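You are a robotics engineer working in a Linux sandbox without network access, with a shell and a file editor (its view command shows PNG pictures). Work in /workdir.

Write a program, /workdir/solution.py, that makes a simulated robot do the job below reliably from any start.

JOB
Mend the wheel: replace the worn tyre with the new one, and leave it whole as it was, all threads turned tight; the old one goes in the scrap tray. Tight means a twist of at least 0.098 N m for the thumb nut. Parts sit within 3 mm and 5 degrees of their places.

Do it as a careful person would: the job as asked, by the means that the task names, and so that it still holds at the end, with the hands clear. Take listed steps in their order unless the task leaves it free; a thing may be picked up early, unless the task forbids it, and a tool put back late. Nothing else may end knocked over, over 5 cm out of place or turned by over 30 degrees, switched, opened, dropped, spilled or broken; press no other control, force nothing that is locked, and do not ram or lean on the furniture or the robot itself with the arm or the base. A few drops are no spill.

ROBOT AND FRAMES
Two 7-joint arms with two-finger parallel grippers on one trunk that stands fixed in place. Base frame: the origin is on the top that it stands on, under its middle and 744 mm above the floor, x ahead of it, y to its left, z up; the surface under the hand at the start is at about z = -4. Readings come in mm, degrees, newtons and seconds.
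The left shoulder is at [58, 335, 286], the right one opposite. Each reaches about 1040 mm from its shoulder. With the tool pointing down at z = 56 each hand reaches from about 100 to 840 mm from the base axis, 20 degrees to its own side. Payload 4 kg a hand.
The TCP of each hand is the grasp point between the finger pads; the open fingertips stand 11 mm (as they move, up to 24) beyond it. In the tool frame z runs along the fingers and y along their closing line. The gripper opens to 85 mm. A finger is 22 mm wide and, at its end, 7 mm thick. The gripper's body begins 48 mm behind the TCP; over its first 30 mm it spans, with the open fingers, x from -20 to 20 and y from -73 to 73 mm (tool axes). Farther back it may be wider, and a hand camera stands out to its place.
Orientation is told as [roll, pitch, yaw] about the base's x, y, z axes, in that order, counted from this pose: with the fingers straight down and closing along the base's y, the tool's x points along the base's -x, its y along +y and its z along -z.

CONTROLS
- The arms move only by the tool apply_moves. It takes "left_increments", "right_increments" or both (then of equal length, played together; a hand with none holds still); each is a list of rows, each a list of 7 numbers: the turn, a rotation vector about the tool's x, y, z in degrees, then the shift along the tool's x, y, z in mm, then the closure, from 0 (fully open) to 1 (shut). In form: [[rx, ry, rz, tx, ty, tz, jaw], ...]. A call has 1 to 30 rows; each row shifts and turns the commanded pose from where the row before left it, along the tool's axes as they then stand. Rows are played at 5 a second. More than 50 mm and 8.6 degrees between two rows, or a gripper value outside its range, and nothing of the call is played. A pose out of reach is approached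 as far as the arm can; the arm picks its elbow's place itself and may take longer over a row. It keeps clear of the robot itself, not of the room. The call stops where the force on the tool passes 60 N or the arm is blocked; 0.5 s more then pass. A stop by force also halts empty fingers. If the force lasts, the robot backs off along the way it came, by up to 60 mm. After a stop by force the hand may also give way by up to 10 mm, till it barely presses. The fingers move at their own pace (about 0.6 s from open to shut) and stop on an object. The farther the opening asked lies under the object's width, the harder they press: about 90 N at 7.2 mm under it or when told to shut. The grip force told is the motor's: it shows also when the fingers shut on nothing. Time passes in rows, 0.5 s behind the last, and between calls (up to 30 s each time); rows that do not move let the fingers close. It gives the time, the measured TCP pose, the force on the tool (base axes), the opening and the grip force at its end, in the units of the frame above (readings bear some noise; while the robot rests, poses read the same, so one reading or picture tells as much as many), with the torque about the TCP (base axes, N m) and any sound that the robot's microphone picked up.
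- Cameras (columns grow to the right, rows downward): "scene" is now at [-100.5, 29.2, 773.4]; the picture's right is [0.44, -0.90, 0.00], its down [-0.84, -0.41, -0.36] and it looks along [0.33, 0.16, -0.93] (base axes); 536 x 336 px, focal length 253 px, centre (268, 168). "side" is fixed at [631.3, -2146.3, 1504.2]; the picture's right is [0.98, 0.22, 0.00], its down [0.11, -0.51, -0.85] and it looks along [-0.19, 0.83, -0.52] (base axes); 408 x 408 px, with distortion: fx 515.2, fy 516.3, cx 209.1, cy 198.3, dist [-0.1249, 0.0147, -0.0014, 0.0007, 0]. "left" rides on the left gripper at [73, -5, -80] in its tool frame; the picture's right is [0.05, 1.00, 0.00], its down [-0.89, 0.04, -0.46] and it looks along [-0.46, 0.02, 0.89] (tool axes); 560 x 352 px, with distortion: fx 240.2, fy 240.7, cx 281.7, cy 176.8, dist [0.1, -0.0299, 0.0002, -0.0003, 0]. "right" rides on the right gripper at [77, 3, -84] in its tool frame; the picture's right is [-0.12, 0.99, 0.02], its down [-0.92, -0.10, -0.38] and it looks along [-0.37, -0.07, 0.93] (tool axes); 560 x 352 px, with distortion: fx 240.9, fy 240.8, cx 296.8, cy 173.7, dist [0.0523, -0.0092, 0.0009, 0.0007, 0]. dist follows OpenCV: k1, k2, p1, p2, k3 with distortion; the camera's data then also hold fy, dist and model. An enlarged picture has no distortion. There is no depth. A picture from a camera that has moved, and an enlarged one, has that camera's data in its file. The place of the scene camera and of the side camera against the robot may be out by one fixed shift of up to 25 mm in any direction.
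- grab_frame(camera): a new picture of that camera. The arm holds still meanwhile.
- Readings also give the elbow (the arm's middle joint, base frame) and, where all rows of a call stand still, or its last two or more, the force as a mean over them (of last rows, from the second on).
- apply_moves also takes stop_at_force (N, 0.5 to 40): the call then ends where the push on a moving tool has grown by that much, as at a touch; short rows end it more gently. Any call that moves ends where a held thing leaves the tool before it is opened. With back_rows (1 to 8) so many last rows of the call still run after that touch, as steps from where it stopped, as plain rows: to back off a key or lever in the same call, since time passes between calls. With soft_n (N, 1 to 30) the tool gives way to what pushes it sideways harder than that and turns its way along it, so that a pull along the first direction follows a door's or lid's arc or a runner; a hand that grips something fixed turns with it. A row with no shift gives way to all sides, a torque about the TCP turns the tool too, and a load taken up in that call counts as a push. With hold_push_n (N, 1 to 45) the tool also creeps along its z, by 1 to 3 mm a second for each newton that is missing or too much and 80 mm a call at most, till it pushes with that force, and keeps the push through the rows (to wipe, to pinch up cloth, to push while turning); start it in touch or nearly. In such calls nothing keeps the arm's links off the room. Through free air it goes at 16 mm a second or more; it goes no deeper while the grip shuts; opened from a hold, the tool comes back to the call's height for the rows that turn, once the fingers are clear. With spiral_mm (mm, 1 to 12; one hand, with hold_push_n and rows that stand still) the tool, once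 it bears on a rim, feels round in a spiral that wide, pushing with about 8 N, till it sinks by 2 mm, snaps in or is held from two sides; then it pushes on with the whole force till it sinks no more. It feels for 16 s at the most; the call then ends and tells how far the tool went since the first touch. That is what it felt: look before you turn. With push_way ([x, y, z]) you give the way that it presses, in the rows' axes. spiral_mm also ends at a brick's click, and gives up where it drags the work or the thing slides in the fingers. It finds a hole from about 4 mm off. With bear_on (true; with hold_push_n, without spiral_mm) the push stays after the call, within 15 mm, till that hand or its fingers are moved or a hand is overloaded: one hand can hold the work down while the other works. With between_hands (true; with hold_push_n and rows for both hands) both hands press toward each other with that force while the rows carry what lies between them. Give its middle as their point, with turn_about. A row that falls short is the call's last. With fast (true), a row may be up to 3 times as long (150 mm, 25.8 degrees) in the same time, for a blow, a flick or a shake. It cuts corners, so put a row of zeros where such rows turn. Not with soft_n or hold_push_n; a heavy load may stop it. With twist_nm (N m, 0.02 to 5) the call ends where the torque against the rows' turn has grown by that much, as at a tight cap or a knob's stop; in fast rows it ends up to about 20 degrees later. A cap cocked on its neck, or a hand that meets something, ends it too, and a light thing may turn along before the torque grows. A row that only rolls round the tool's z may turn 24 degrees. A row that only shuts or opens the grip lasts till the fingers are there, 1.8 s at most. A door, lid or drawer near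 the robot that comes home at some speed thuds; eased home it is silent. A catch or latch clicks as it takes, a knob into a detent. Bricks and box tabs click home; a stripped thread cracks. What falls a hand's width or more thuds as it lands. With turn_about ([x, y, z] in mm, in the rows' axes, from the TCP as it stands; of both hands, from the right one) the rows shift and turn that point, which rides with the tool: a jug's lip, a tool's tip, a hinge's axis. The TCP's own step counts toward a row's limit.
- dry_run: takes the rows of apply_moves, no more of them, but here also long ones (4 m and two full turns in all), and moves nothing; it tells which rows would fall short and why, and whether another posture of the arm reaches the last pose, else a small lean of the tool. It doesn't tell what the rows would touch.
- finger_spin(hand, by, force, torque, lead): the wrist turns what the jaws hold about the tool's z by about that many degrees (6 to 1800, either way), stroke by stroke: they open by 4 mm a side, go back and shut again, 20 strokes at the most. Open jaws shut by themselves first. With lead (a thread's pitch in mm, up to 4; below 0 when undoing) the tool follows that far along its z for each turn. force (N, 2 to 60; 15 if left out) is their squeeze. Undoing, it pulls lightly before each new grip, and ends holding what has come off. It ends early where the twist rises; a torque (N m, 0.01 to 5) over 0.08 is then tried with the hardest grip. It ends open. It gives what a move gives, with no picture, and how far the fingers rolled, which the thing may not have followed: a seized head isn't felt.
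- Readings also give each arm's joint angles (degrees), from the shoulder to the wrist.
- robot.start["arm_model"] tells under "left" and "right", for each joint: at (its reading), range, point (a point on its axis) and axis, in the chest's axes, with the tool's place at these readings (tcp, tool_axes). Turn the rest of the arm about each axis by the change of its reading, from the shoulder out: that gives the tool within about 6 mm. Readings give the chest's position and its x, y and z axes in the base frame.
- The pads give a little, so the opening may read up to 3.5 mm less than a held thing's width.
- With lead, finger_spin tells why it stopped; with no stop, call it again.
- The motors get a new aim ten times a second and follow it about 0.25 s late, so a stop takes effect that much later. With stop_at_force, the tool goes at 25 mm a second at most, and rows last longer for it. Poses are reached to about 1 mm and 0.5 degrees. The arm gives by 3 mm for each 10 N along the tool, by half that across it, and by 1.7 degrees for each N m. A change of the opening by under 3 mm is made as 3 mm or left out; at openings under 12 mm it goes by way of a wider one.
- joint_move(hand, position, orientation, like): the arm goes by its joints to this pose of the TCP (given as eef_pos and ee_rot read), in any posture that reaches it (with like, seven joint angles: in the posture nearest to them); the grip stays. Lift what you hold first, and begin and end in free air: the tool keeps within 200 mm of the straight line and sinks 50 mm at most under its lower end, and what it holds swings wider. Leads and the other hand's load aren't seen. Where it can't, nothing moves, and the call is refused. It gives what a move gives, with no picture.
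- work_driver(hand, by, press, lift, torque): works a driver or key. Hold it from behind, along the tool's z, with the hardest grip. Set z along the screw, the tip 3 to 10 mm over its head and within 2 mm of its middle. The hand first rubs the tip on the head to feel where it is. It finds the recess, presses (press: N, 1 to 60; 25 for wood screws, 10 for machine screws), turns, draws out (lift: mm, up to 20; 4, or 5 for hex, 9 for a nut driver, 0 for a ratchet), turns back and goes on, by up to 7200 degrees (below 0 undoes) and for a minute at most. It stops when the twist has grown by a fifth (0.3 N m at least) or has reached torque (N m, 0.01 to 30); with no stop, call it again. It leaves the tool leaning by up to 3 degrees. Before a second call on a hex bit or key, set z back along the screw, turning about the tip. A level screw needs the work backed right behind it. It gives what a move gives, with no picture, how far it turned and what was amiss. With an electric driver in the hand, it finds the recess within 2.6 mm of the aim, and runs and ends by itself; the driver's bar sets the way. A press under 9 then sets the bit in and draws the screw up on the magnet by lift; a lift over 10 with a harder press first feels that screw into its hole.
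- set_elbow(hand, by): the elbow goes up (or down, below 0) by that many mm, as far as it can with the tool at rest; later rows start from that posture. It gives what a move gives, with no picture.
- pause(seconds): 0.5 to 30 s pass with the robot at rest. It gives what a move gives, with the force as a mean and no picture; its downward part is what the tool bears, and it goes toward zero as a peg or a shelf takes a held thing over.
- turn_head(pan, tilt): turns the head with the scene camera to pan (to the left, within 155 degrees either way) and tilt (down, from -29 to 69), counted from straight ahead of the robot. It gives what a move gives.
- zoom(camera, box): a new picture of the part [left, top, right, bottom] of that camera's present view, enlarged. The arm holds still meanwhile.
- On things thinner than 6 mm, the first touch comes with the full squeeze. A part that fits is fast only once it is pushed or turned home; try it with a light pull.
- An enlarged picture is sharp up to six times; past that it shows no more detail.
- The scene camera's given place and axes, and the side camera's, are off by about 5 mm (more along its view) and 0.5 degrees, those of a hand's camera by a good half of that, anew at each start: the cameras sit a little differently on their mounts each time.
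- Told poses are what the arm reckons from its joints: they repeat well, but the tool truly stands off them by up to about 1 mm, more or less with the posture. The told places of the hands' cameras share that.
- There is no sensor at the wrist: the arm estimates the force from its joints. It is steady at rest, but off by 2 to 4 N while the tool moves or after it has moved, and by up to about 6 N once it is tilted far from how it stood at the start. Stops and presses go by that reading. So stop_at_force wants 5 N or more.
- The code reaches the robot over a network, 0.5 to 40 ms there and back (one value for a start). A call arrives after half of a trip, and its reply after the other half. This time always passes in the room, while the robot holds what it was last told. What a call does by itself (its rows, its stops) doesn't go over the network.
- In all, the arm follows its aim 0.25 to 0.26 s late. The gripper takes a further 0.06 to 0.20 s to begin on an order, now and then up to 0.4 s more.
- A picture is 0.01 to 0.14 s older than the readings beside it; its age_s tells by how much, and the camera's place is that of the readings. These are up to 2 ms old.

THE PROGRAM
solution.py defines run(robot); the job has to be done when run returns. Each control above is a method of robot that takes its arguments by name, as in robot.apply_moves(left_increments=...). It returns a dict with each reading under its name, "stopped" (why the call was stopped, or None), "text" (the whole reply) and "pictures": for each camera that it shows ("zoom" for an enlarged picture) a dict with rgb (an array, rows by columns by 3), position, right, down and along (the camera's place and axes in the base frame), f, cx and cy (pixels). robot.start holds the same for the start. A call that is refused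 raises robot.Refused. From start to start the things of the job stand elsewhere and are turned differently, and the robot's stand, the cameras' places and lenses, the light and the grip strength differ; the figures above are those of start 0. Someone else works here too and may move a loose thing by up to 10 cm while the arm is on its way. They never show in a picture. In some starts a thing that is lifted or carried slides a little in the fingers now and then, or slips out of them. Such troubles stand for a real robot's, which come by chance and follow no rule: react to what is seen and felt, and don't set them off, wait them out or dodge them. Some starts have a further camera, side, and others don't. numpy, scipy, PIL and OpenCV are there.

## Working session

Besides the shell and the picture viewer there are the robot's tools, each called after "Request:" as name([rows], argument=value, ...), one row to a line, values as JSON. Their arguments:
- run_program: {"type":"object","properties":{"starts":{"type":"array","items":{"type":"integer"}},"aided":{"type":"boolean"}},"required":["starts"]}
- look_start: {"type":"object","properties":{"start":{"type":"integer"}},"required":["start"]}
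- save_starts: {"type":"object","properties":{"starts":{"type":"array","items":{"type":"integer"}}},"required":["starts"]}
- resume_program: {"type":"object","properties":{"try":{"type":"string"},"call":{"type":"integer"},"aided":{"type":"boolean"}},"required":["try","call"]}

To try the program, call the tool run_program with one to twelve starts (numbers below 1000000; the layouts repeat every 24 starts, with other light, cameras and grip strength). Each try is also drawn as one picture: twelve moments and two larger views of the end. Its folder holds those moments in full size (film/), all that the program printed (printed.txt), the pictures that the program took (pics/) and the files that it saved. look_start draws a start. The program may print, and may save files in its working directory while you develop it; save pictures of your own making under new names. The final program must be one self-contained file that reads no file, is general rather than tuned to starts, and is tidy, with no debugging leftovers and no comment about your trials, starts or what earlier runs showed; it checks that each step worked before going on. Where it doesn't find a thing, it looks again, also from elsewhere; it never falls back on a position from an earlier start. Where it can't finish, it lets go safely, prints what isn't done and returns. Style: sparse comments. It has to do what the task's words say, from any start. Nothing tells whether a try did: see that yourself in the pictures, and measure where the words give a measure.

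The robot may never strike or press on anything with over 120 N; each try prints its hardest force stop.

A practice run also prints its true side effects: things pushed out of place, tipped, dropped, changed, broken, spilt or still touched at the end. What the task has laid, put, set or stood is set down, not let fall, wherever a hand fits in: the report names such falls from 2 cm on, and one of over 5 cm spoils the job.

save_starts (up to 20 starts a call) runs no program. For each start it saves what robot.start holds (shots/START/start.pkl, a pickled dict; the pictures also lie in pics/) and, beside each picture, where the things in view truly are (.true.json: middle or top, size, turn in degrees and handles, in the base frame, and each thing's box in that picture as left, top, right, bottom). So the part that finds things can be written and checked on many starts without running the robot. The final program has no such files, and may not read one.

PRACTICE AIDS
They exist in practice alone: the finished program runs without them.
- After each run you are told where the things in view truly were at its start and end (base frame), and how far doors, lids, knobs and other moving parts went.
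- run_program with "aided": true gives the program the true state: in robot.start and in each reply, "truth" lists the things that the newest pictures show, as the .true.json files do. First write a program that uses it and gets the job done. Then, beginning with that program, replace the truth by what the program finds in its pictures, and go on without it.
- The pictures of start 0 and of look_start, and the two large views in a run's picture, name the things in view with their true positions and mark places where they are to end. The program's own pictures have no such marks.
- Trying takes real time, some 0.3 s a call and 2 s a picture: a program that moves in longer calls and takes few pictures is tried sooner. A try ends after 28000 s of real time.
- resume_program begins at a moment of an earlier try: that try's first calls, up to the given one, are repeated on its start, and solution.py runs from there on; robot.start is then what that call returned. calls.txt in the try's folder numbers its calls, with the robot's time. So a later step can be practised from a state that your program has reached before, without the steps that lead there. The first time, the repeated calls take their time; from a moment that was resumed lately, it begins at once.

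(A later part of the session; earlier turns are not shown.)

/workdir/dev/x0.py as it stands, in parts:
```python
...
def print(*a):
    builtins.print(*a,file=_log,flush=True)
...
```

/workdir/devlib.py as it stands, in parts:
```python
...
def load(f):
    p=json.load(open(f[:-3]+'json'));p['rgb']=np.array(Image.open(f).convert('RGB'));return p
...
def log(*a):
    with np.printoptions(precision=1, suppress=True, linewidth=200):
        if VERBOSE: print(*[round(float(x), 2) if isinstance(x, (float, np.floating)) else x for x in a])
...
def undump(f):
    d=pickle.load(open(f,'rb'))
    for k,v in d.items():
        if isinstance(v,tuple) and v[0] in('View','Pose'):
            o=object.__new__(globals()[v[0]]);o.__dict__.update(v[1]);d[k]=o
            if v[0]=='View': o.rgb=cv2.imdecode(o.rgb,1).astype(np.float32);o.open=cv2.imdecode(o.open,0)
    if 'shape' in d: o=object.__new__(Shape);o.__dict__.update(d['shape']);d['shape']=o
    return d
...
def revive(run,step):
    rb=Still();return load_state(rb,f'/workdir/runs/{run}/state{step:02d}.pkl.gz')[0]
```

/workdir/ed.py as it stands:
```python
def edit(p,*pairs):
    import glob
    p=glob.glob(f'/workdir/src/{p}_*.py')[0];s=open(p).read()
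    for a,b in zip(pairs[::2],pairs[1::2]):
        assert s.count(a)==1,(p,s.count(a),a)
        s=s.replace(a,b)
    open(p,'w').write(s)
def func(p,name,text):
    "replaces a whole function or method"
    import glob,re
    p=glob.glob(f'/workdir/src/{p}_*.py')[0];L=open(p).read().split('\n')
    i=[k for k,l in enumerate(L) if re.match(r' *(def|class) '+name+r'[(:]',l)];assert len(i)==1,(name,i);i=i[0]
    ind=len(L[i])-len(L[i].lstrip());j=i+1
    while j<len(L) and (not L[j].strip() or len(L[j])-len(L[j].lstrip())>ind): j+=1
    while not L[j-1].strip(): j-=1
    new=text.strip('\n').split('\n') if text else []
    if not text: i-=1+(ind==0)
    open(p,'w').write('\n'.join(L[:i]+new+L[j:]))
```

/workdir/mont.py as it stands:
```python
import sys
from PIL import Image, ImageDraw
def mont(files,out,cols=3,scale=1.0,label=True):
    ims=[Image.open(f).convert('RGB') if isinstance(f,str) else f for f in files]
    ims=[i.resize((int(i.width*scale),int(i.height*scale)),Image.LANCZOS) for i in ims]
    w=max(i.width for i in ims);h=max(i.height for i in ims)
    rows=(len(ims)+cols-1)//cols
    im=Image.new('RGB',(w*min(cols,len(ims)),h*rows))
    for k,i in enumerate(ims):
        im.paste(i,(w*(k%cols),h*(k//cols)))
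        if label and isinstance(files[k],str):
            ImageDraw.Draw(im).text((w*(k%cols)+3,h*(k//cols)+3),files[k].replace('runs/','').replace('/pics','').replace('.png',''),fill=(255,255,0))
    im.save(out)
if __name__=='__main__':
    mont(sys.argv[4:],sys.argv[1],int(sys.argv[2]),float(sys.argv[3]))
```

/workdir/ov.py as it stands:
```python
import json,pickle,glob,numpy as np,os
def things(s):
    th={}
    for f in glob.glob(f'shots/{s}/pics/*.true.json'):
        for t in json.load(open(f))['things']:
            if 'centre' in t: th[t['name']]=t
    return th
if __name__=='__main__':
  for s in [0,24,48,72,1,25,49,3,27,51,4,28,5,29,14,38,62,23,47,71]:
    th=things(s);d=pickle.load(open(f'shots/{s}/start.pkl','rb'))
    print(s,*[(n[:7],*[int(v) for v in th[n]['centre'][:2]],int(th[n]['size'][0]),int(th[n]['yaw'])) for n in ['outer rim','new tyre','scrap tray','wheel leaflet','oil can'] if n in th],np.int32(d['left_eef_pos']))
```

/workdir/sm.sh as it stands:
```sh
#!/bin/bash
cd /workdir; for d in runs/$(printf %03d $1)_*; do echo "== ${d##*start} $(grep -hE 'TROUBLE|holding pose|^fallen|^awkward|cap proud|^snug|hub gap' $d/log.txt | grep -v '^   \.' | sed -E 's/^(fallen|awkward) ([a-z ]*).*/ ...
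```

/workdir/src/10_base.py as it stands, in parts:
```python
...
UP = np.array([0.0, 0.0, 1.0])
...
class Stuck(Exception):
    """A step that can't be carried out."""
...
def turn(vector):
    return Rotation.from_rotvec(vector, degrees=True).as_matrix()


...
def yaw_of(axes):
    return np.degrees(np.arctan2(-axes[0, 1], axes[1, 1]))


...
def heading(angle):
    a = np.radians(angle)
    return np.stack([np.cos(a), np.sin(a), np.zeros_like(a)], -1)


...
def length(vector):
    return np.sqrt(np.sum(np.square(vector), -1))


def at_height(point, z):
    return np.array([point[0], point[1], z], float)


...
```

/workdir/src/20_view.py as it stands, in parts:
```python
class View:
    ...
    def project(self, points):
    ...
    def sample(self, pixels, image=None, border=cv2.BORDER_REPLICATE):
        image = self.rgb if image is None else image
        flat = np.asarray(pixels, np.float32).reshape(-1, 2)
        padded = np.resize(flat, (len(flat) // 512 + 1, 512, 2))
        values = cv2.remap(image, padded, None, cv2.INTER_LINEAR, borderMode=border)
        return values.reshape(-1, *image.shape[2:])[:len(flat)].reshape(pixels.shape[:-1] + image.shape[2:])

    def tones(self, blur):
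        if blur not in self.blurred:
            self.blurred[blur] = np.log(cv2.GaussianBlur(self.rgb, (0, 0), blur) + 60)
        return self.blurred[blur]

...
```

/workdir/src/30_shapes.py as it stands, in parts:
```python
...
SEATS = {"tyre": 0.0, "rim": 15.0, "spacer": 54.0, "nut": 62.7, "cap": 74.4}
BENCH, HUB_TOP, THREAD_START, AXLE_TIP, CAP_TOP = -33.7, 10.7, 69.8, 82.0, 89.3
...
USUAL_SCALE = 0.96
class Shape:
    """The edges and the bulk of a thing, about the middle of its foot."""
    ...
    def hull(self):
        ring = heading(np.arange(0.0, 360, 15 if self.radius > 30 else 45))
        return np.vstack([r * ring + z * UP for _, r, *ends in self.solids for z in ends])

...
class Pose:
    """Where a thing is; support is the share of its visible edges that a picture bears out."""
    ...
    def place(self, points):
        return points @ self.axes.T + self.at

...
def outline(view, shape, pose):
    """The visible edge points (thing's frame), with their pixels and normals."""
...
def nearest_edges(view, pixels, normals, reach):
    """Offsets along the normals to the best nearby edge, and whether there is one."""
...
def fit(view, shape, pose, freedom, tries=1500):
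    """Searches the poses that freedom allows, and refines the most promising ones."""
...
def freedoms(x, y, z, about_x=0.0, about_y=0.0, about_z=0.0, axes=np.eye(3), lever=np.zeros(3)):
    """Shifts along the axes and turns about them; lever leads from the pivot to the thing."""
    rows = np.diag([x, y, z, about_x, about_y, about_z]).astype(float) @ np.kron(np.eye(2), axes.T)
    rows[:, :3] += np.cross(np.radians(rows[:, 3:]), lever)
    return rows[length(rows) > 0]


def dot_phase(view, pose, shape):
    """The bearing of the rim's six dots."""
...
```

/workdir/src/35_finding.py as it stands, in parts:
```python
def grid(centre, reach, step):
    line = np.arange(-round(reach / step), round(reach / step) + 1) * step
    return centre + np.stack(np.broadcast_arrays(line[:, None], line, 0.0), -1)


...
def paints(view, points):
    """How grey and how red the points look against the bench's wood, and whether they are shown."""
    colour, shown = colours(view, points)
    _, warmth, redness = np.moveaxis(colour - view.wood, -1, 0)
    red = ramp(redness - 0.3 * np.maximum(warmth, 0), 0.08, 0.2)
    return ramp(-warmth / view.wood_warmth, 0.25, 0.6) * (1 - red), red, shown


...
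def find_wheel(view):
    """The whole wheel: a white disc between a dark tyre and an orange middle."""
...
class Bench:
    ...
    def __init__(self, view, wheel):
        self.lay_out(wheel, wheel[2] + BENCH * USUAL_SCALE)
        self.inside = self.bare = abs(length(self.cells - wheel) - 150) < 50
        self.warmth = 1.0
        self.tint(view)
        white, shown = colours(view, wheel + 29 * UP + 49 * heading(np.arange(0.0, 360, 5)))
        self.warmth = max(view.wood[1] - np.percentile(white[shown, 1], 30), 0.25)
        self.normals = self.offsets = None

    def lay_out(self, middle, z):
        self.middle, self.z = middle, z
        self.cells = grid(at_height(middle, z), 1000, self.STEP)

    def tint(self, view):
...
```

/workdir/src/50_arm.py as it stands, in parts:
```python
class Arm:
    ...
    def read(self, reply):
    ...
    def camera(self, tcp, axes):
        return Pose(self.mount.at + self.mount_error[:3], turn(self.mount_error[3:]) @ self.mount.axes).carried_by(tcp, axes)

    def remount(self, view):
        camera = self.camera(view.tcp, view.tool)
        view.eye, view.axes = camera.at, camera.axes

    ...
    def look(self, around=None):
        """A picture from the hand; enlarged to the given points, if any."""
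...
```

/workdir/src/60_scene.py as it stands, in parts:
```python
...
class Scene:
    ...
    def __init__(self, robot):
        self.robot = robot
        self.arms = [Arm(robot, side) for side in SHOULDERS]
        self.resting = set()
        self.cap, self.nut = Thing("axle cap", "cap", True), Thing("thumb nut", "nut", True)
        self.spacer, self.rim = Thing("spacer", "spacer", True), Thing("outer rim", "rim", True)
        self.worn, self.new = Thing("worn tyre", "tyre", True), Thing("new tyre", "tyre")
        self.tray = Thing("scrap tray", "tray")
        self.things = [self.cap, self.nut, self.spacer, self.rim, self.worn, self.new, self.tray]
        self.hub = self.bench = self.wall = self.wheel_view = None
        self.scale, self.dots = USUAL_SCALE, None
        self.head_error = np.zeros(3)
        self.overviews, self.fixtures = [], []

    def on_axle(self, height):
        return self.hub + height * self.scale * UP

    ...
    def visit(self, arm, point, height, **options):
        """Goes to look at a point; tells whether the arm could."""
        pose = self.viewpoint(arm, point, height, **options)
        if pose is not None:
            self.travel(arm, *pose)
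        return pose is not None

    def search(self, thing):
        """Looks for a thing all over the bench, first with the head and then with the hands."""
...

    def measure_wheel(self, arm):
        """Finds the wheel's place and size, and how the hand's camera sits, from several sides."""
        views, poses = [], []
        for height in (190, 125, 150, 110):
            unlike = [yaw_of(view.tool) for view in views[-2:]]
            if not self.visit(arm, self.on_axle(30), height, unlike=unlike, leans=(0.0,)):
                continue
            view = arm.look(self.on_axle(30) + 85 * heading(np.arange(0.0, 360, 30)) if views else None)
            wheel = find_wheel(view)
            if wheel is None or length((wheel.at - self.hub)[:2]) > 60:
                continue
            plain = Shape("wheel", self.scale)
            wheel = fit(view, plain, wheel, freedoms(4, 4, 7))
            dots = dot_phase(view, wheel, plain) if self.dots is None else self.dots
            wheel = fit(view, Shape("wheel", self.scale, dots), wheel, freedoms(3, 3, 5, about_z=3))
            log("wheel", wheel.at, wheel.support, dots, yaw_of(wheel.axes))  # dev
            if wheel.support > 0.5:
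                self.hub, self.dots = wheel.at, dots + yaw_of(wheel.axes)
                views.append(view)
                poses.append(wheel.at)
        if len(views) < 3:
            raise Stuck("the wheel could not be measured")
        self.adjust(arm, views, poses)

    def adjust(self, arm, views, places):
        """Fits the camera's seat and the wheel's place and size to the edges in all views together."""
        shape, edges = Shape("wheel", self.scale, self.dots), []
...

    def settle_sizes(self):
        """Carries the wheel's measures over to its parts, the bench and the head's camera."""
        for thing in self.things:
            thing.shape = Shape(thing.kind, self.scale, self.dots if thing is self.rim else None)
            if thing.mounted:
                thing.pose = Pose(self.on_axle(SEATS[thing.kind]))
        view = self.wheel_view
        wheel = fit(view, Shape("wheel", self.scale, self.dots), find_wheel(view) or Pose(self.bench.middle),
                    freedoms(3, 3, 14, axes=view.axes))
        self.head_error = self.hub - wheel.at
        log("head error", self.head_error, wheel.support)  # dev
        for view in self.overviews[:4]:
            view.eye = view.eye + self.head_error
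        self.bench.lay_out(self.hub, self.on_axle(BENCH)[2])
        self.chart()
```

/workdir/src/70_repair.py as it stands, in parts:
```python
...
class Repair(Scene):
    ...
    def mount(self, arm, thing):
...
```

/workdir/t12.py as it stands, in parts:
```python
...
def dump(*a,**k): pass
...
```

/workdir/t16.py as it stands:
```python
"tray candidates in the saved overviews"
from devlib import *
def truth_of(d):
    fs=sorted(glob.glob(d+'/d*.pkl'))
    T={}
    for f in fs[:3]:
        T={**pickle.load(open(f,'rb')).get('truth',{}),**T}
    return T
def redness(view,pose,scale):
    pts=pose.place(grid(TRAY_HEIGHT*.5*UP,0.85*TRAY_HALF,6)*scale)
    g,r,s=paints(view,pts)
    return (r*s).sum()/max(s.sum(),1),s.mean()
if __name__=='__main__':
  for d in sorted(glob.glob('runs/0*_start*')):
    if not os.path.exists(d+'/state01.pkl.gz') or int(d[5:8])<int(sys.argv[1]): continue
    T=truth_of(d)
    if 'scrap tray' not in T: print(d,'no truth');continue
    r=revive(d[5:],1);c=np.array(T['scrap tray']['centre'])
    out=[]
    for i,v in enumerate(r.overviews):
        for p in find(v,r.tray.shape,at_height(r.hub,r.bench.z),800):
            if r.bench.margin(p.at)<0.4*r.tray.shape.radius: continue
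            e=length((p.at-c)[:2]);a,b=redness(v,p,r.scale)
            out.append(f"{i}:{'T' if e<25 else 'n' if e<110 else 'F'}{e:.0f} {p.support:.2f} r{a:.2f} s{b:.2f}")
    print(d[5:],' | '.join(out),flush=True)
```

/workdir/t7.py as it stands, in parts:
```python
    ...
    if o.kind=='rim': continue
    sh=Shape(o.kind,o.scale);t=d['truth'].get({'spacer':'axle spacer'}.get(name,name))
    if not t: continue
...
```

View /workdir/m.png

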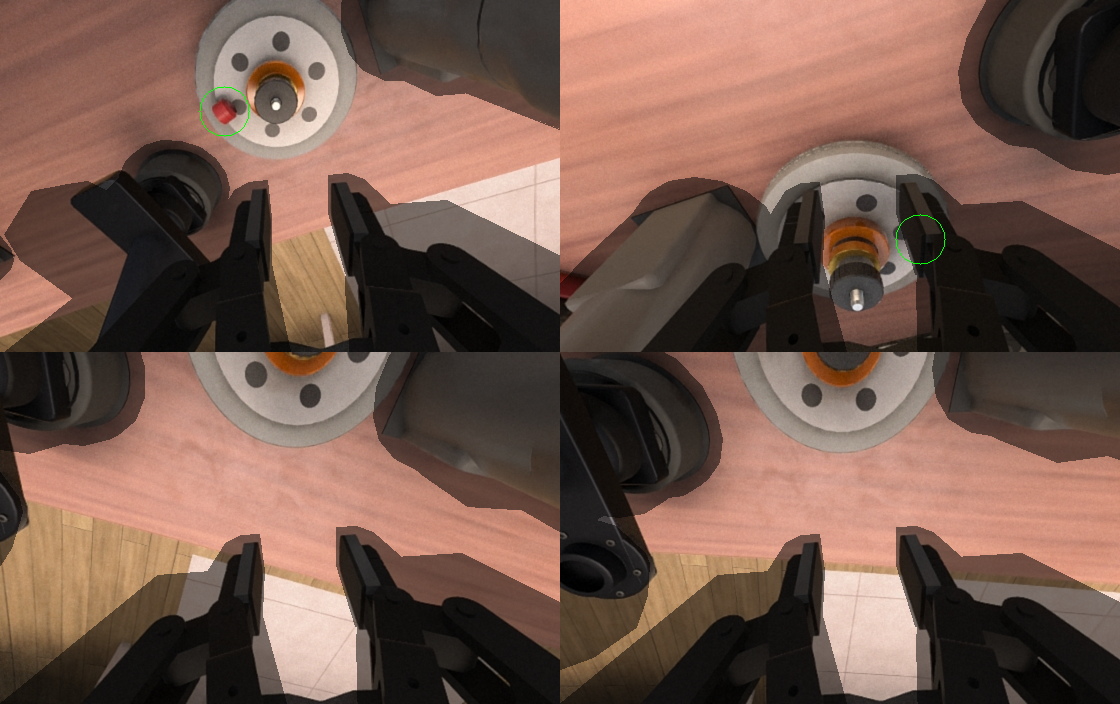

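```bash
cd /workdir && cat > t18.py <<'E'
from t16 import *
import re
for d in sorted(glob.glob('runs/0*_start*')):
    if not os.path.exists(d+'/state01.pkl.gz') or int(d[5:8])<35: continue
    T={}
    for f in sorted(glob.glob(d+'/d*.pkl'))[:9]: T={**pickle.load(open(f,'rb')).get('truth',{}),**T}
    r=revive(d[5:],1)
    ty=T['new tyre'];ts=ty['size'][2]/25.6 if 'size' in ty else 0
    L=open(d+'/log.txt').read()
    m=[re.sub(' +',' ',x) for x in re.findall(r'^mount (?:outer rim|spacer|thumb nut|axle cap) (\[.*\])',L,re.M)]
    e=[np.hypot(*np.array(x.strip('[] ').split(),float)[:2]) for x in m]
    benchz=ty['centre'][2]-ty['size'][2]/2;captop=T['axle cap']['centre'][2]+T['axle cap']['size'][2]/2
    print(d[5:],f"scale {r.scale:.3f} tyre {ty['size']} cap {T['axle cap']['size']} H {(captop-benchz):.1f} H/D {(captop-benchz)/ty['size'][0]:.4f} bencherr {r.bench.z-benchz:.1f} caperr {r.on_axle(CAP_TOP)[2]-captop:.1f}",np.round(e[-4:],1))
E
python3 t18.py
```

```text
035_start14 scale 0.997 tyre [149.0, 149.0, 26.0] cap [20.0, 20.0, 15.0] H 121.5 H/D 0.8154 bencherr -1.5 caperr -0.3 [1.5 2.7 2.8 2.2]
035_start20 scale 0.953 tyre [145.0, 145.0, 25.0] cap [19.0, 19.0, 14.0] H 117.5 H/D 0.8103 bencherr 0.4 caperr 0.1 [0.5 0.6 0.5 0.5]
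035_start22 scale 0.959 tyre [146.0, 146.0, 25.0] cap [19.0, 19.0, 14.0] H 119.5 H/D 0.8185 bencherr 0.9 caperr -0.7 [0.5 0.4 0.5 0.6]
035_start23 scale 0.943 tyre [142.0, 142.0, 24.0] cap [19.0, 19.0, 14.0] H 116.0 H/D 0.8169 bencherr -0.3 caperr -0.3 [0.6 0.4 1.  0.6]
035_start26 scale 1.006 tyre [151.0, 151.0, 26.0] cap [20.0, 20.0, 15.0] H 123.5 H/D 0.8179 bencherr -0.6 caperr -0.3 [0.9 0.7 2.1 1.5]
035_start27 scale 0.950 tyre [144.0, 144.0, 25.0] cap [19.0, 19.0, 14.0] H 117.5 H/D 0.8160 bencherr 1.2 caperr 0.6 [0.6 0.7 0.2 0.1]
035_start28 scale 0.940 tyre [141.0, 141.0, 24.0] cap [19.0, 19.0, 14.0] H 115.0 H/D 0.8156 bencherr -0.6 caperr -0.1 [0.2 0.5 1.7 0.9]
035_start30 scale 0.948 tyre [144.0, 144.0, 25.0] cap [19.0, 19.0, 14.0] H 117.5 H/D 0.8160 bencherr 0.5 caperr -0.4 [0.6 1.  0.1 0.8]
035_start35 scale 0.954 tyre [146.0, 146.0, 25.0] cap [19.0, 19.0, 14.0] H 118.5 H/D 0.8116 bencherr 0.7 caperr -0.4 [0.2 0.5 0.6 1. ]
035_start37 scale 0.947 tyre [143.0, 143.0, 24.0] cap [19.0, 19.0, 14.0] H 116.0 H/D 0.8112 bencherr -1.0 caperr -0.6 [0.8 0.4 0.8 0.6]
035_start41 scale 0.997 tyre [150.0, 150.0, 26.0] cap [20.0, 20.0, 15.0] H 122.5 H/D 0.8167 bencherr -0.5 caperr -0.4 [0.5 0.6 1.2 1.1]
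035_start5 scale 0.933 tyre [142.0, 142.0, 24.0] cap [19.0, 19.0, 14.0] H 115.0 H/D 0.8099 bencherr 0.6 caperr 0.3 [0.5 0.7 0.3 0.9]
042_start2016 scale 0.937 tyre [142.0, 142.0, 24.0] cap [19.0, 19.0, 14.0] H 115.0 H/D 0.8099 bencherr -0.8 caperr -0.6 [0.5 0.4 0.6 0.8]
042_start2017 scale 0.986 tyre [150.0, 150.0, 26.0] cap [20.0, 20.0, 15.0] H 121.5 H/D 0.8100 bencherr 0.2 caperr 0.0 [0.1 0.2 0.6 0.7]
042_start2018 scale 1.000 tyre [151.0, 151.0, 26.0] cap [20.0, 20.0, 15.0] H 123.5 H/D 0.8179 bencherr 0.0 caperr -0.5 [0.3 0.6 0.1 0.3]
042_start2019 scale 0.963 tyre [144.0, 144.0, 25.0] cap [19.0, 19.0, 14.0] H 117.5 H/D 0.8160 bencherr -1.0 caperr 0.0 [1.3 0.7 1.4 0.9]
042_start2020 scale 0.939 tyre [141.0, 141.0, 24.0] cap [19.0, 19.0, 14.0] H 115.0 H/D 0.8156 bencherr -1.6 caperr -1.1 [0.9 0.4 1.6 1.3]
042_start2021 scale 0.942 tyre [142.0, 142.0, 24.0] cap [19.0, 19.0, 14.0] H 115.0 H/D 0.8099 bencherr -1.0 caperr -0.2 [0.3 0.6 0.5 0.1]
042_start2022 scale 0.950 tyre [144.0, 144.0, 25.0] cap [19.0, 19.0, 14.0] H 117.5 H/D 0.8160 bencherr 0.3 caperr -0.3 [0.6 0.7 0.5 0.4]
042_start2023 scale 0.950 tyre [142.0, 142.0, 24.0] cap [19.0, 19.0, 14.0] H 116.0 H/D 0.8169 bencherr -1.6 caperr -0.8 [0.6 0.2 1.5 0.9]
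042_start2024 scale 0.933 tyre [142.0, 142.0, 24.0] cap [19.0, 19.0, 14.0] H 115.0 H/D 0.8099 bencherr 0.5 caperr 0.2 [0.2 0.5 0.4 0.4]
042_start2025 scale 0.954 tyre [143.0, 143.0, 25.0] cap [19.0, 19.0, 14.0] H 116.5 H/D 0.8147 bencherr -1.0 caperr -0.2 [0.7 0.9 1.7 2.1]
042_start2026 scale 0.945 tyre [145.0, 145.0, 25.0] cap [19.0, 19.0, 14.0] H 117.5 H/D 0.8103 bencherr 1.9 caperr 0.6 [1.7 2.8 2.1 3.2]
042_start2027 scale 0.969 tyre [146.0, 146.0, 25.0] cap [19.0, 19.0, 14.0] H 118.5 H/D 0.8116 bencherr -0.9 caperr -0.2 [0.5 0.3 1.  1.2]
043_start2028 scale 1.006 tyre [150.0, 150.0, 26.0] cap [20.0, 20.0, 15.0] H 122.5 H/D 0.8167 bencherr -1.6 caperr -0.4 []
043_start2029 scale 0.937 tyre [143.0, 143.0, 24.0] cap [19.0, 19.0, 14.0] H 116.0 H/D 0.8112 bencherr -0.4 caperr -1.1 [1.1 2.  1.7 2.4]
043_start2030 scale 0.985 tyre [149.0, 149.0, 26.0] cap [20.0, 20.0, 15.0] H 121.5 H/D 0.8154 bencherr 0.3 caperr -0.1 [0.6 0.4 0.2 0.2]
043_start2031 scale 0.932 tyre [141.0, 141.0, 24.0] cap [19.0, 19.0, 14.0] H 115.0 H/D 0.8156 bencherr -0.5 caperr -0.8 [1.  0.7 1.5 1.3]
043_start2032 scale 0.957 tyre [145.0, 145.0, 25.0] cap [19.0, 19.0, 14.0] H 117.5 H/D 0.8103 bencherr 0.3 caperr 0.5 [0.2 1.3 0.2 1. ]
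043_start2033 scale 1.014 tyre [150.0, 150.0, 26.0] cap [20.0, 20.0, 15.0] H 122.5 H/D 0.8167 bencherr -2.0 caperr 0.2 [3.3 4.  2.8 0.9]
043_start2034 scale 0.953 tyre [144.0, 144.0, 25.0] cap [19.0, 19.0, 14.0] H 117.5 H/D 0.8160 bencherr -0.3 caperr -0.6 [0.2 0.5 1.  0.8]
043_start2035 scale 0.979 tyre [147.0, 147.0, 25.0] cap [19.0, 19.0, 15.0] H 120.0 H/D 0.8163 bencherr -1.0 caperr -0.5 [0.5 0.1 0.5 0.9]
043_start2036 scale 0.959 tyre [145.0, 145.0, 25.0] cap [19.0, 19.0, 14.0] H 117.5 H/D 0.8103 bencherr -0.5 caperr 0.0 [0.3 0.2 0.9 0.6]
043_start2037 scale 0.981 tyre [148.0, 148.0, 25.0] cap [19.0, 19.0, 15.0] H 120.0 H/D 0.8108 bencherr -0.1 caperr 0.6 [0.4 0.7 0.9 0.4]
043_start2038 scale 0.973 tyre [146.0, 146.0, 25.0] cap [19.0, 19.0, 14.0] H 119.5 H/D 0.8185 bencherr -0.7 caperr -0.5 [0.5 1.1 1.9 1.6]
043_start2039 scale 0.939 tyre [142.0, 142.0, 24.0] cap [19.0, 19.0, 14.0] H 116.0 H/D 0.8169 bencherr -0.0 caperr -0.5 [0.1 0.5 2.1 0.6]
```

```bash
cd /workdir && head -50 runs/043_start2033/calls.txt | cut -c1-110 | grep -nE 'grab|zoom'; ls runs/043_start2033/pics | head -30 | tr '\n' ' '; python3 -c "
import pickle;d=pickle.load(open('runs/043_start2033/d0592_fallen_axle_cap.pkl','rb'));print(d['truth']['axle cap'])"
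```

```text
2:2 1.9 s grab_frame
4:4 5.2 s grab_frame
6:6 7.3 s grab_frame
8:8 9.5 s grab_frame
9:9 9.5 s zoom
19:19 31.1 s zoom
24:24 41.1 s grab_frame
27:27 46.9 s grab_frame
31:31 56.8 s zoom
35:35 63.4 s zoom
38:38 68.2 s zoom
50:50 82.7 s zoom
000_left.json 000_left.png 000_right.json 000_right.png 000_scene.json 000_scene.png 000_side.json 000_side.png 002_scene.json 002_scene.png 004_scene.json 004_scene.png 006_scene.json 006_scene.png 008_scene.json 008_scene.png 009_zoom.json 009_zoom.png 022_zoom.json 022_zoom.png 029_right.json 029_right.png 033_left.json 033_left.png 038_zoom.json 038_zoom.png 043_zoom.json 043_zoom.png 047_zoom.json 047_zoom.png {'name': 'axle cap', 'centre': [72.0, -133.0, 71.0], 'size': [20.0, 20.0, 15.0], 'yaw': 7.0, 'tilt': 90, 'foot_top_z': [60.0, 83.0], 'call': 592}
```

```bash
cd /workdir && cat > t19.py <<'E'
"collects the wheel's edges of each run for calibration experiments"
from t16 import *
out={}
for d in sorted(glob.glob('runs/0*_start*')):
    if not os.path.exists(d+'/state01.pkl.gz') or int(d[5:8])<35: continue
    r=revive(d[5:],1);arm=r.fitter;old=(arm.mount_error.copy(),r.hub.copy(),r.scale)
    fs=sorted(glob.glob(d+'/pics/*.png'));fs=[f for f in fs if '/000_' not in f]
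    k=[i for i,f in enumerate(fs) if f.endswith(arm.side+'.png')][0]
    arm.mount_error=np.zeros(6);arm.opening=85;S=[]
    for f in fs[k:k+4]:
        r.robot.picture=load(f);v=arm.look()
        w=find_wheel(v)
        if w is None: continue
        sh=Shape('wheel',USUAL_SCALE,r.dots)
        w=fit(v,Shape('wheel',USUAL_SCALE),w,freedoms(4,4,7));w=fit(v,sh,w,freedoms(3,3,5,about_z=3))
        if w.support<.5: continue
        points,pixels,normals,_=outline(v,sh,Pose(w.at));offsets,found=nearest_edges(v,pixels,normals,2.5)
        v.rgb=v.open=None;v.blurred={}
        S.append((v.__dict__,points[found]/USUAL_SCALE,(pixels+offsets[:,None]*normals)[found],normals[found]))
    G=[];T={}
    for f in sorted(glob.glob(d+'/d*.pkl')):
        if not ('grasp' in f or 'examine' in f): continue
        x=undump(f);T={**x['truth'],**T}
        name=f.split('_',3)[3][:-4].replace('_',' ');t=x['truth'].get({'spacer':'axle spacer'}.get(name,name))
        if 'grasp' in f and 'tyre' not in name and t and x['seen'].support>.6:
            v=x['view'];h=15.5*r.scale if 'rim' in name else x['shape'].height/2
            G.append((name,v.tcp,v.tool,(x['seen'].place(UP*h)-v.eye)@v.axes,np.array(t['centre'])))
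    out[d[5:]]=dict(old=old,mount=arm.mount.__dict__,S=S,G=G,T=T)
    print(d,len(S),len(G),flush=True)
pickle.dump(out,open('dev/calib.pkl','wb'))
E
timeout 560 python3 t19.py | tr '\n' ' '
```

```text
runs/035_start14 4 8 runs/035_start20 4 8 runs/035_start22 4 8 runs/035_start23 4 8 runs/035_start26 4 8 runs/035_start27 4 8 runs/035_start28 4 8 runs/035_start30 4 8 runs/035_start35 4 8 runs/035_start37 4 8 runs/035_start41 4 8 runs/035_start5 4 8 runs/042_start2016 4 8 runs/042_start2017 4 8 runs/042_start2018 4 8 runs/042_start2019 4 8 runs/042_start2020 4 8 runs/042_start2021 4 8 runs/042_start2022 4 8 runs/042_start2023 4 8 runs/042_start2024 4 8 runs/042_start2025 4 8 runs/042_start2026 4 8 runs/042_start2027 4 8 runs/043_start2028 4 4 runs/043_start2029 4 8 runs/043_start2030 4 8 runs/043_start2031 4 8 runs/043_start2032 4 8 runs/043_start2033 4 13 runs/043_start2034 4 8 runs/043_start2035 4 8 runs/043_start2036 4 8 runs/043_start2037 4 8 runs/043_start2038 4 8 runs/043_start2039 4 8 
```

```bash
cd /workdir && cat > t20.py <<'E'
from devlib import *
D=pickle.load(open('dev/calib.pkl','rb'))
def cal(d,prior,pin,high=35,slack=None):
    arm=object.__new__(Arm);arm.mount=Pose(d['mount']['at'],d['mount']['axes'])
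    S=[]
    for v,p,px,n in d['S']:
        o=object.__new__(View);o.__dict__.update(v);k=p[:,2]<high;S.append((o,p[k],px[k],n[k]))
    T=d['T'];ty=T['new tyre'];top=d['old'][1][2]+CAP_TOP*d['old'][2]
    ts=(ty['size'][0]/150.9*2+(T['axle cap']['centre'][2]+T['axle cap']['size'][2]/2-ty['centre'][2]+ty['size'][2]/2)/122.9)/3
    def misfit(s):
        arm.mount_error,hub,scale=s[:6],s[6:9],s[9]
        e=[s[:6]/prior,[30*(hub[2]+CAP_TOP*scale-top),pin*(scale-ts)*123]]
        for k,(v,p,px,n) in enumerate(S):
            arm.remount(v);sh=0
            if slack: sh=s[14+3*k:17+3*k];e.append(sh/slack)
            e.append(np.sum((v.project(hub+sh+scale*p@turn(s[10+k]*UP))-px)*n,1))
        return np.hstack(e)
    s=np.array([0]*6+[*d['old'][1],d['old'][2]]+[0.]*(16 if slack else 4))
    s=least_squares(misfit,least_squares(misfit,s).x,loss='soft_l1',f_scale=.7).x;misfit(s)
    he=s[6:9]-T['axle cap']['centre'];dz=top-T['axle cap']['centre'][2]-T['axle cap']['size'][2]/2
    E=[]
    for name,tcp,tool,ray,c in d['G']:
        cam=arm.camera(tcp,tool);w=cam.axes@ray;p=cam.at+w*(c[2]+dz-cam.at[2])/w[2]
        E.append((tool.T@(p-c))[:2])
    return np.array([*np.mean(E,0),*he[:2],100*(s[9]-ts)]),s
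if __name__=='__main__':
  for label,a in dict(now=([3,3,3,.12,.12,.12],0),pin=([3,3,3,.12,.12,.12],30),pin_rot=([3,3,3,.4,.4,.4],30),pin_high=([3,3,3,.12,.12,.12],30,100),pin_tight=([3,3,3,.03,.03,.1],30),
      slack=([3,3,3,.3,.3,.3],30,35,.4),slack_high=([3,3,3,.3,.3,.3],30,100,.4)).items():
    R=np.array([cal(d,*a)[0] for d in D.values()])
    print(label,'mean',R.mean(0),'sd',R.std(0),'max',abs(R).max(0),[(k[9:],round(x,1)) for k,x in zip(D,R[:,0].tolist()) if abs(x)>1.2],flush=True)
E
timeout 560 python3 t20.py
```

```text
now mean [-0.27 -0.08  0.02  0.1  -0.03] sd [0.67 0.64 0.52 0.54 0.68] max [2.08 2.54 1.06 1.57 1.88] [('23', -1.8), ('2024', 1.4), ('2033', -2.1)]
pin mean [-0.27 -0.09  0.03  0.11  0.03] sd [0.62 0.63 0.51 0.52 0.17] max [1.81 2.55 1.05 1.35 1.01] [('22', -1.4), ('23', -1.7), ('35', -1.5), ('2033', -1.8)]
pin_rot mean [-0.26 -0.1   0.03  0.11  0.03] sd [0.64 0.69 0.51 0.52 0.16] max [1.86 2.62 1.05 1.36 1.  ] [('22', -1.4), ('23', -1.7), ('35', -1.7), ('2033', -1.9)]
pin_high mean [-0.07 -0.03  0.02  0.11  0.04] sd [0.51 0.44 0.49 0.52 0.26] max [1.34 1.6  0.99 1.4  1.57] [('23', -1.3), ('2033', -1.2)]
pin_tight mean [-0.24 -0.06  0.03  0.11  0.03] sd [0.6  0.6  0.51 0.52 0.17] max [1.59 2.21 1.06 1.34 1.05] [('22', -1.4), ('23', -1.4), ('35', -1.5), ('2033', -1.6)]
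slack mean [-0.06  0.01  0.05  0.13  0.  ] sd [0.5  0.4  0.52 0.52 0.  ] max [1.48 1.3  1.04 1.45 0.  ] [('23', -1.5)]
slack_high mean [ 0.07 -0.01  0.04  0.13  0.  ] sd [0.47 0.39 0.51 0.5  0.  ] max [1.32 1.27 1.02 1.47 0.  ] [('14', 1.2), ('23', -1.3)]
```

```bash
cd /workdir && cat > t21.py <<'E'
from t20 import *
for label,a in dict(nopin=([3,3,3,.3,.3,.3],0,100,.4),s1=([3,3,3,.3,.3,.3],3,100,1.),s1r1=([3,3,3,.1,.1,.1],3,100,1.),s4r1=([3,3,3,.12,.12,.12],3,100,.4),s2r05=([3,3,3,.05,.05,.05],3,100,.2),s1r05=([1,1,1,.05,.05,.05],10,100,.1)).items():
    R=np.array([cal(d,*a)[0] for d in D.values()])
    print(label,'mean',R.mean(0),'sd',R.std(0),'max',abs(R).max(0),[(k[9:],round(x,1)) for k,x in zip(D,R[:,0].tolist()) if abs(x)>1.],flush=True)
E
timeout 560 python3 t21.py; for s in 042_start2026 043_start2029 035_start14; do echo == $s; grep -E '^(grasp|mount|examine) (outer|spacer|thumb|axle)' runs/$s/log.txt | tail -16 | tr -s ' ' | cut -c1-120; grep -B1 '^mount' runs/$s/log.txt | grep -o '\] -*[0-9]* F' | tr '\n' ' '; done
```

```text
nopin mean [-0.17 -0.01  0.03  0.13  0.5 ] sd [0.56 0.4  0.51 0.5  0.55] max [1.42 1.25 1.03 1.46 1.79] [('23', -1.3), ('2024', 1.4), ('2031', -1.1)]
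s1 mean [ 0.08 -0.01  0.05  0.13  0.01] sd [0.47 0.4  0.51 0.5  0.03] max [1.31 1.28 1.03 1.47 0.07] [('14', 1.2), ('23', -1.3), ('2024', 1.0)]
s1r1 mean [ 0.08 -0.    0.05  0.13  0.01] sd [0.47 0.4  0.51 0.5  0.03] max [1.31 1.27 1.02 1.47 0.07] [('14', 1.2), ('23', -1.3), ('2024', 1.0)]
s4r1 mean [ 0.05 -0.01  0.04  0.13  0.04] sd [0.48 0.39 0.5  0.5  0.04] max [1.32 1.26 1.01 1.47 0.14] [('14', 1.2), ('23', -1.3)]
s2r05 mean [0.02 0.   0.03 0.13 0.06] sd [0.49 0.39 0.5  0.5  0.09] max [1.33 1.25 0.98 1.47 0.27] [('14', 1.2), ('23', -1.3), ('2024', 1.0)]
s1r05 mean [0.02 0.   0.02 0.13 0.01] sd [0.49 0.4  0.5  0.5  0.02] max [1.37 1.29 0.95 1.46 0.05] [('14', 1.2), ('23', -1.4)]
== 042_start2026
examine outer rim [0.5 0.7 0. ] 0.8 ERR[-0. 0.5 2.4] tilt 0.4/0
grasp outer rim [ 0.2 -1.6 -0. ] 0.8 [ 0.3 -1.7 -0. ] 0.8 ERR[ 0.7 -0.2 1.9] tilt 0.8/0
mount outer rim [1.7 0. 1.3]
examine outer rim [ 0.4 -0. 0. ] 0.85 ERR[-0.2 -0.2 1. ] tilt 0.9/0
examine spacer [-1.3 -1.7 0. ] 0.94 ERR[-2.7 -1.7 2.1] tilt 0.0/0
grasp spacer [ 0.4 -2.2 0. ] 0.82 [ 0.3 -2.1 0.1] 0.83 ERR[-3.6 -0.9 1.2] tilt 1.0/1
mount spacer [-2.7 -0.7 1. ]
examine spacer [-1.6 -0.2 0. ] 0.74 ERR[-2.4 -0.5 1. ] tilt 0.9/0
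examine thumb nut [-1.7 0.5 0. ] 0.86 ERR[-3.2 0.5 1.5] tilt 0.0/0
grasp thumb nut [-0.4 -2. -0. ] 0.82 [-0.4 -1.9 -0. ] 0.79 ERR[-2.9 -1.4 2. ] tilt 0.3/0
mount thumb nut [-1.9 -0.9 2.9]
examine thumb nut [ 0. -1.3 0. ] 0.71 ERR[-0.8 -1.7 -0.7] tilt 0.3/0
examine axle cap [2.4 0.9 0. ] 0.91 ERR[1. 1.7 1.4] tilt 0.0/0
grasp axle cap [-0.2 -2.2 -0. ] 0.85 [-0.3 -2.2 -0. ] 0.83 ERR[0.8 0.7 2.1] tilt 0.1/0
mount axle cap [ 2.7 1.7 -0.7]
examine axle cap [2.5 1.1 0. ] 0.85 ERR[1.7 0.9 1.9] tilt 0.9/0
] 106 F ] 123 F ] -28 F ] -28 F ] 153 F == 043_start2029
examine outer rim [0.2 1. 0. ] 0.75 ERR[0. 2.4 0.1] tilt 0.0/0
grasp outer rim [ 0.5 -1. 0. ] 0.78 [ 0.4 -1. 0. ] 0.78 ERR[0.4 2.8 0.4] tilt 0.5/0
mount outer rim [0.3 1.1 0.2]
examine outer rim [-0.2 0.8 0. ] 0.91 ERR[-0.5 2.4 -0.2] tilt 0.6/0
examine spacer [0.2 0.5 0. ] 0.95 ERR[0.2 2.1 0.3] tilt 0.0/0
grasp spacer [ 1.1 -1.6 0. ] 0.77 [ 0.2 -1.4 0.8] 0.92 ERR[0.4 3.1 0.2] tilt 0.6/0
mount spacer [0.3 2. 0.5]
examine spacer [-0.6 1. 0. ] 0.76 ERR[-1. 2.4 -0.5] tilt 1.6/0
examine thumb nut [-0.6 0.9 0. ] 0.85 ERR[-1.6 1.8 -0.3] tilt 0.0/0
grasp thumb nut [ 1. -1.5 -0. ] 0.83 [ 0.9 -1.5 -0. ] 0.81 ERR[-0.7 2.6 0.2] tilt 0.0/0
mount thumb nut [0.1 1.7 0.7]
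examine thumb nut [-0.8 0.9 0. ] 0.78 ERR[-1. 2.3 -0.3] tilt 0.2/0
examine axle cap [ 0.8 -0.2 0. ] 0.88 ERR[1.2 1.2 0.6] tilt 0.0/0
grasp axle cap [ 0.6 -1.6 0. ] 0.88 [ 0.4 -1.5 0. ] 0.84 ERR[-0.7 3.1 0.1] tilt 0.5/0
mount axle cap [ 0.9 2.2 -1.9]
examine axle cap [1.3 1.8 0. ] 0.88 ERR[-0.1 2.3 1.3] tilt 1.1/0
] -158 F ] 173 F ] -158 F ] -150 F ] -151 F == 035_start14
grasp outer rim [-1. 0.5 -0. ] 0.96 [-1. 0.5 -0. ] 0.89 ERR[ 1.3 0.5 -0.9] tilt 0.6/0
mount outer rim [ 1.4 -0.6 -0.4]
examine outer rim [0.3 0. 0. ] 0.93 ERR[ 1.1 1.2 -0.4] tilt 0.3/0
examine spacer [-0.2 -0.1 0. ] 0.98 ERR[ 1.6 1. -1.5] tilt 0.0/0
grasp spacer [-1.3 0.5 -0. ] 0.78 [-1.4 0.5 -0. ] 0.84 ERR[ 1.1 -1.1 -1.2] tilt 0.4/0
mount spacer [ 2.3 -1.5 -1.3]
examine spacer [1.1 0.1 0. ] 0.84 ERR[ 0.9 0.4 -0.1] tilt 0.4/0
examine thumb nut [0. 0. 0.] 0.0 ERR[ 23.3 -76.9 -1.1] tilt 0.0/0
examine thumb nut [ 1.4 -2.5 0. ] 0.94 ERR[ 1.5 -0.8 -1.1] tilt 0.0/0
grasp thumb nut [-0.4 0.5 -0. ] 0.83 [-0.4 0.5 -0. ] 0.81 ERR[ 1.4 -0.5 -1.9] tilt 0.0/0
mount thumb nut [ 2. -1.9 -1.4]
examine thumb nut [ 0.5 -0.6 0. ] 0.83 ERR[0.4 0.7 0.2] tilt 0.2/0
examine axle cap [ 2.1 -0.5 0. ] 0.95 ERR[ 1.2 -0.1 -1.1] tilt 0.0/0
grasp axle cap [-0.6 0.5 -0. ] 0.98 [-0.5 0.7 -0. ] 0.96 ERR[-2. 1.1 -1.7] tilt 0.9/0
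mount axle cap [-2.2 -0.3 -4.8]
examine axle cap [ 1.3 -0.6 0. ] 0.85 ERR[1.1 0.6 3.3] tilt 0.7/0
] -127 F ] -24 F ] -55 F ] -55 F ] 170 F 
```

```bash
cd /workdir && cat > t22.py <<'E'
import re,glob,numpy as np
np.set_printoptions(precision=1,suppress=True,linewidth=170)
R=[];Y=[]
for d in sorted(glob.glob('runs/0*_start*')):
    if int(d[5:8]) not in (35,42,43): continue
    out={};g=None
    for l in open(d+'/log.txt'):
        m=re.search(r'\] (-?\d+) F',l)
        if m: yaw=np.radians(float(m[1]))
        if l.startswith('grasp'): g=[np.array(x.split(),float) for x in re.findall(r'\[([^]]*)\]',l)]
        m=re.match(r'mount (outer rim|spacer|thumb nut|axle cap) \[(.*)\]',l)
        if m:
            v=np.array(m[2].split(),float);out.setdefault(m[1],(-v[0]*np.cos(yaw)-v[1]*np.sin(yaw),-v[0]*np.sin(yaw)+v[1]*np.cos(yaw),g[0][0],g[0][1],g[2][2] if len(g)>2 else 0))
    if len(out)==4: R.append(list(out.values()))
R=np.array(R)
np.set_printoptions(precision=2)
print('x mean',R[...,0].mean(0),'sd',R[...,0].std(0));print(np.corrcoef(R[...,0].T))
for k in range(4):
    A=np.column_stack([np.ones(len(R)),R[:,k,2],R[:,k,4]]);c=np.linalg.lstsq(A,R[:,k,0],rcond=None)[0]
    B=np.column_stack([np.ones(len(R)),R[:,k,3]]);e=np.linalg.lstsq(B,R[:,k,1],rcond=None)[0]
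    print(k,'x ~ 1, seen x, zerr',c,round((R[:,k,0]-A@c).std(),2),' y ~ 1, seen y',e,round(R[:,k,1].std(),2),round((R[:,k,1]-B@e).std(),2))
E
python3 t22.py
```

```text
x mean [-0.31 -0.06 -0.67 -0.36] sd [0.77 0.99 0.98 0.88]
[[1.   0.87 0.72 0.54]
 [0.87 1.   0.8  0.67]
 [0.72 0.8  1.   0.86]
 [0.54 0.67 0.86 1.  ]]
0 x ~ 1, seen x, zerr [-0.15  0.03  0.63] 0.53  y ~ 1, seen y [-0.05  0.64] 0.54 0.46
1 x ~ 1, seen x, zerr [0.3  0.85 0.55] 0.5  y ~ 1, seen y [0.05 0.87] 0.61 0.37
2 x ~ 1, seen x, zerr [-0.26  0.48  0.72] 0.56  y ~ 1, seen y [-0.01  0.86] 0.54 0.3
3 x ~ 1, seen x, zerr [0.   0.74 0.68] 0.45  y ~ 1, seen y [-0.06  1.07] 0.68 0.3
```

```bash
cd /workdir && python3 - <<'E'
from ed import *
func(60,'measure_wheel','''
    def measure_wheel(self, arm):
        """Looks at the wheel from several sides; gives each view with the edges found in it."""
        sightings = []
        for height in (190, 125, 150, 110):
            unlike = [yaw_of(view.tool) for view, *_ in sightings[-2:]]
            if not self.visit(arm, self.on_axle(30), height, unlike=unlike, leans=(0.0,)):
                continue
            view = arm.look(self.on_axle(30) + 85 * heading(np.arange(0.0, 360, 30)) if sightings else None)
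            wheel = find_wheel(view)
            if wheel is None or length((wheel.at - self.hub)[:2]) > 60:
                continue
            plain = Shape("wheel", self.scale)
            wheel = fit(view, plain, wheel, freedoms(4, 4, 7))
            dots = dot_phase(view, wheel, plain) if self.dots is None else self.dots
            wheel = fit(view, Shape("wheel", self.scale, dots), wheel, freedoms(3, 3, 5, about_z=3))
            log("wheel", wheel.at, wheel.support, dots, yaw_of(wheel.axes))  # dev
            if wheel.support > 0.5:
                self.hub, self.dots = wheel.at, dots + yaw_of(wheel.axes)
                points, pixels, normals, _ = outline(view, Shape("wheel", self.scale, self.dots), Pose(self.hub))
                offsets, found = nearest_edges(view, pixels, normals, 2.5)
                sightings.append((view, points[found] / self.scale, (pixels + offsets[:, None] * normals)[found], normals[found]))
        if len(sightings) < 3:
            raise Stuck("the wheel could not be measured")
        return sightings
''')
func(60,'adjust','''
    def adjust(self, arm, sightings, felt):
        """Fits the camera's seat and the wheel's place and size to the edges seen and the heights felt."""
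        def misfit(state):
            arm.mount_error, self.hub, self.scale = state[:6], state[6:9], state[9]
            errors = [state[:6] / [3, 3, 3, 0.2, 0.2, 0.2], [5 * (self.on_axle(height)[2] - z) for height, z in felt.items()]]
            for (view, points, pixels, normals), stray in zip(sightings, state[10:].reshape(-1, 4)):
                arm.remount(view)
                spots = self.hub + stray[:3] + self.scale * points @ turn(stray[3] * UP)
                errors += [stray[:3] / 0.4, np.sum((view.project(spots) - pixels) * normals, 1)]
            return np.hstack(errors)

        state = np.array([*arm.mount_error, *self.hub, self.scale] + [0.0] * 4 * len(sightings))
        state = least_squares(misfit, least_squares(misfit, state).x, loss="soft_l1", f_scale=0.7).x
        log("adjust", state[:9], round(state[9] * 1000), np.median(abs(misfit(state))), *felt.values())  # dev
        if np.median(abs(misfit(state))) > 1.5 or not 0.8 < self.scale < 1.15:
            raise Stuck("the views of the wheel don't agree")
        self.bench.lay_out(self.on_axle(BENCH)[2])
        for thing in self.things:
            thing.shape = Shape(thing.kind, self.scale, self.dots if thing is self.rim else None)
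            if thing.mounted:
                thing.pose = Pose(self.on_axle(SEATS[thing.kind]))
            elif thing.pose is not None:
                thing.pose.at[2] = self.bench.z
''')
func(60,'settle_sizes','''
    def align_head(self):
        """Corrects the head's camera by the measured wheel."""
        view = self.wheel_view
        wheel = fit(view, Shape("wheel", self.scale, self.dots), find_wheel(view) or Pose(self.bench.middle),
                    freedoms(3, 3, 14, axes=view.axes))
        self.head_error = self.hub - wheel.at
        log("head error", self.head_error, wheel.support)  # dev
        for view in self.overviews[:4]:
            view.eye = view.eye + self.head_error
''')
edit(35,'''        self.lay_out(wheel, wheel[2] + BENCH * USUAL_SCALE)
''','''        self.middle = wheel
        self.lay_out(wheel[2] + BENCH * USUAL_SCALE)
''','''    def lay_out(self, middle, z):
        self.middle, self.z = middle, z
        self.cells = grid(at_height(middle, z), 1000, self.STEP)
''','''    def lay_out(self, z):
        self.z, self.cells = z, grid(at_height(self.middle, z), 1000, self.STEP)
''')
E
cat > t23.py <<'E'
"true and false fallen fits"
from devlib import *
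def aligned(view,shape,pose):
    points,pixels,normals,total=outline(view,shape,pose)
    if len(points)<12: return 0
    t=view.tones(1.5)
    ch=lambda w: length(view.sample(pixels+2*w,t)-view.sample(pixels-2*w,t))
    a,b=ch(normals),ch(normals[:,::-1]*[1,-1])
    return np.sum((a>2.5*b)&(a>.04))/max(len(points),.45*total)
def painted(view,shape,pose):
    mid=shape.height/2*UP
    g,r,s=paints(view,pose.place(mid+0.8*(shape.hull()-mid)))
    return (r if shape.kind=='cap' else g).mean()
if __name__=='__main__':
  rows=[]
  for f in sorted(glob.glob('runs/*/d*_lodge_*.pkl')):
    x=undump(f);name=f.split('_',3)[3][:-4].replace('_',' ');t=x['truth'].get({'spacer':'axle spacer'}.get(name,name))
    if not t or not hasattr(x['view'],'wood'): continue
    e=length(x['seen'].place(UP*x['shape'].height/2)-t['centre'])
    rows.append((name,e<9,f"{x['seen'].support:.2f}/{aligned(x['view'],x['shape'],x['seen']):.2f}/{painted(x['view'],x['shape'],x['seen']):.1f}"))
  for k in sorted({r[:2] for r in rows}): print(k,*sorted([r[2] for r in rows if r[:2]==k],reverse=True))
E
python3 t23.py
```

```text
('axle cap', np.False_) 0.90/0.94/0.9 0.90/0.91/0.9 0.87/0.92/1.0 0.86/0.86/0.0 0.83/0.94/0.0 0.83/0.91/0.9 0.82/0.95/0.8 0.82/0.89/0.9 0.80/0.96/0.0 0.76/0.90/0.0 0.76/0.89/0.0 0.75/0.92/1.0 0.75/0.87/0.8 0.73/0.92/0.9 0.69/0.91/0.0 0.68/0.94/0.0 0.68/0.91/0.0 0.68/0.86/0.0 0.68/0.79/0.0 0.67/0.95/0.0 0.67/0.76/0.0 0.66/0.94/0.0 0.66/0.91/0.0 0.65/0.87/0.0 0.65/0.66/0.8 0.64/0.89/0.0 0.64/0.89/0.0 0.63/0.94/0.0 0.63/0.88/0.0 0.63/0.77/0.0 0.63/0.69/0.0 0.62/0.93/0.0 0.61/0.92/0.0 0.61/0.77/0.0 0.59/0.79/0.0 0.58/0.89/0.5 0.56/0.93/0.0 0.54/0.83/0.0 0.54/0.71/0.0 0.52/0.88/0.0 0.50/0.93/0.0 0.50/0.75/0.8 0.50/0.75/0.0 0.48/0.83/0.0 0.47/0.75/0.0 0.46/0.81/0.0 0.46/0.66/0.0 0.34/0.73/0.0
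('new tyre', np.False_) 1.05/0.51/1.0 1.04/0.55/1.0 1.04/0.54/1.0 1.04/0.52/1.0 1.03/0.52/1.0 1.01/0.52/1.0 1.00/0.51/1.0
('new tyre', np.True_) 1.08/1.00/1.0 1.08/1.00/1.0 1.07/0.99/1.0 1.06/0.99/1.0 1.05/0.70/1.0 1.04/0.73/1.0 1.03/0.71/1.0 1.03/0.54/1.0 1.03/0.53/1.0 1.03/0.53/1.0 1.02/0.54/1.0 1.00/0.60/1.0 0.99/0.72/1.0 0.99/0.59/1.0 0.99/0.53/1.0 0.91/0.74/1.0 0.68/1.00/1.0
('outer rim', np.False_) 0.55/0.35/0.4 0.38/0.41/0.0
('outer rim', np.True_) 0.99/0.99/0.3 0.97/0.97/0.3 0.96/0.97/0.3 0.91/0.99/0.3 0.88/0.99/0.3 0.83/0.99/0.3 0.82/0.99/0.3 0.74/0.99/0.3 0.58/0.48/0.9 0.57/0.47/0.9
('spacer', np.False_) 1.00/1.00/0.5 1.00/0.94/1.0 0.90/0.93/0.5 0.83/0.98/0.0 0.81/0.98/1.0 0.81/0.98/0.9 0.79/0.94/0.9 0.65/0.96/0.9 0.42/0.93/0.0
('spacer', np.True_) 1.06/1.00/1.0 1.06/1.00/1.0 1.06/1.00/1.0 1.06/1.00/1.0 1.04/1.00/1.0 0.81/0.96/1.0 0.74/0.94/0.9
('worn tyre', np.True_) 0.90/0.71/0.7
```

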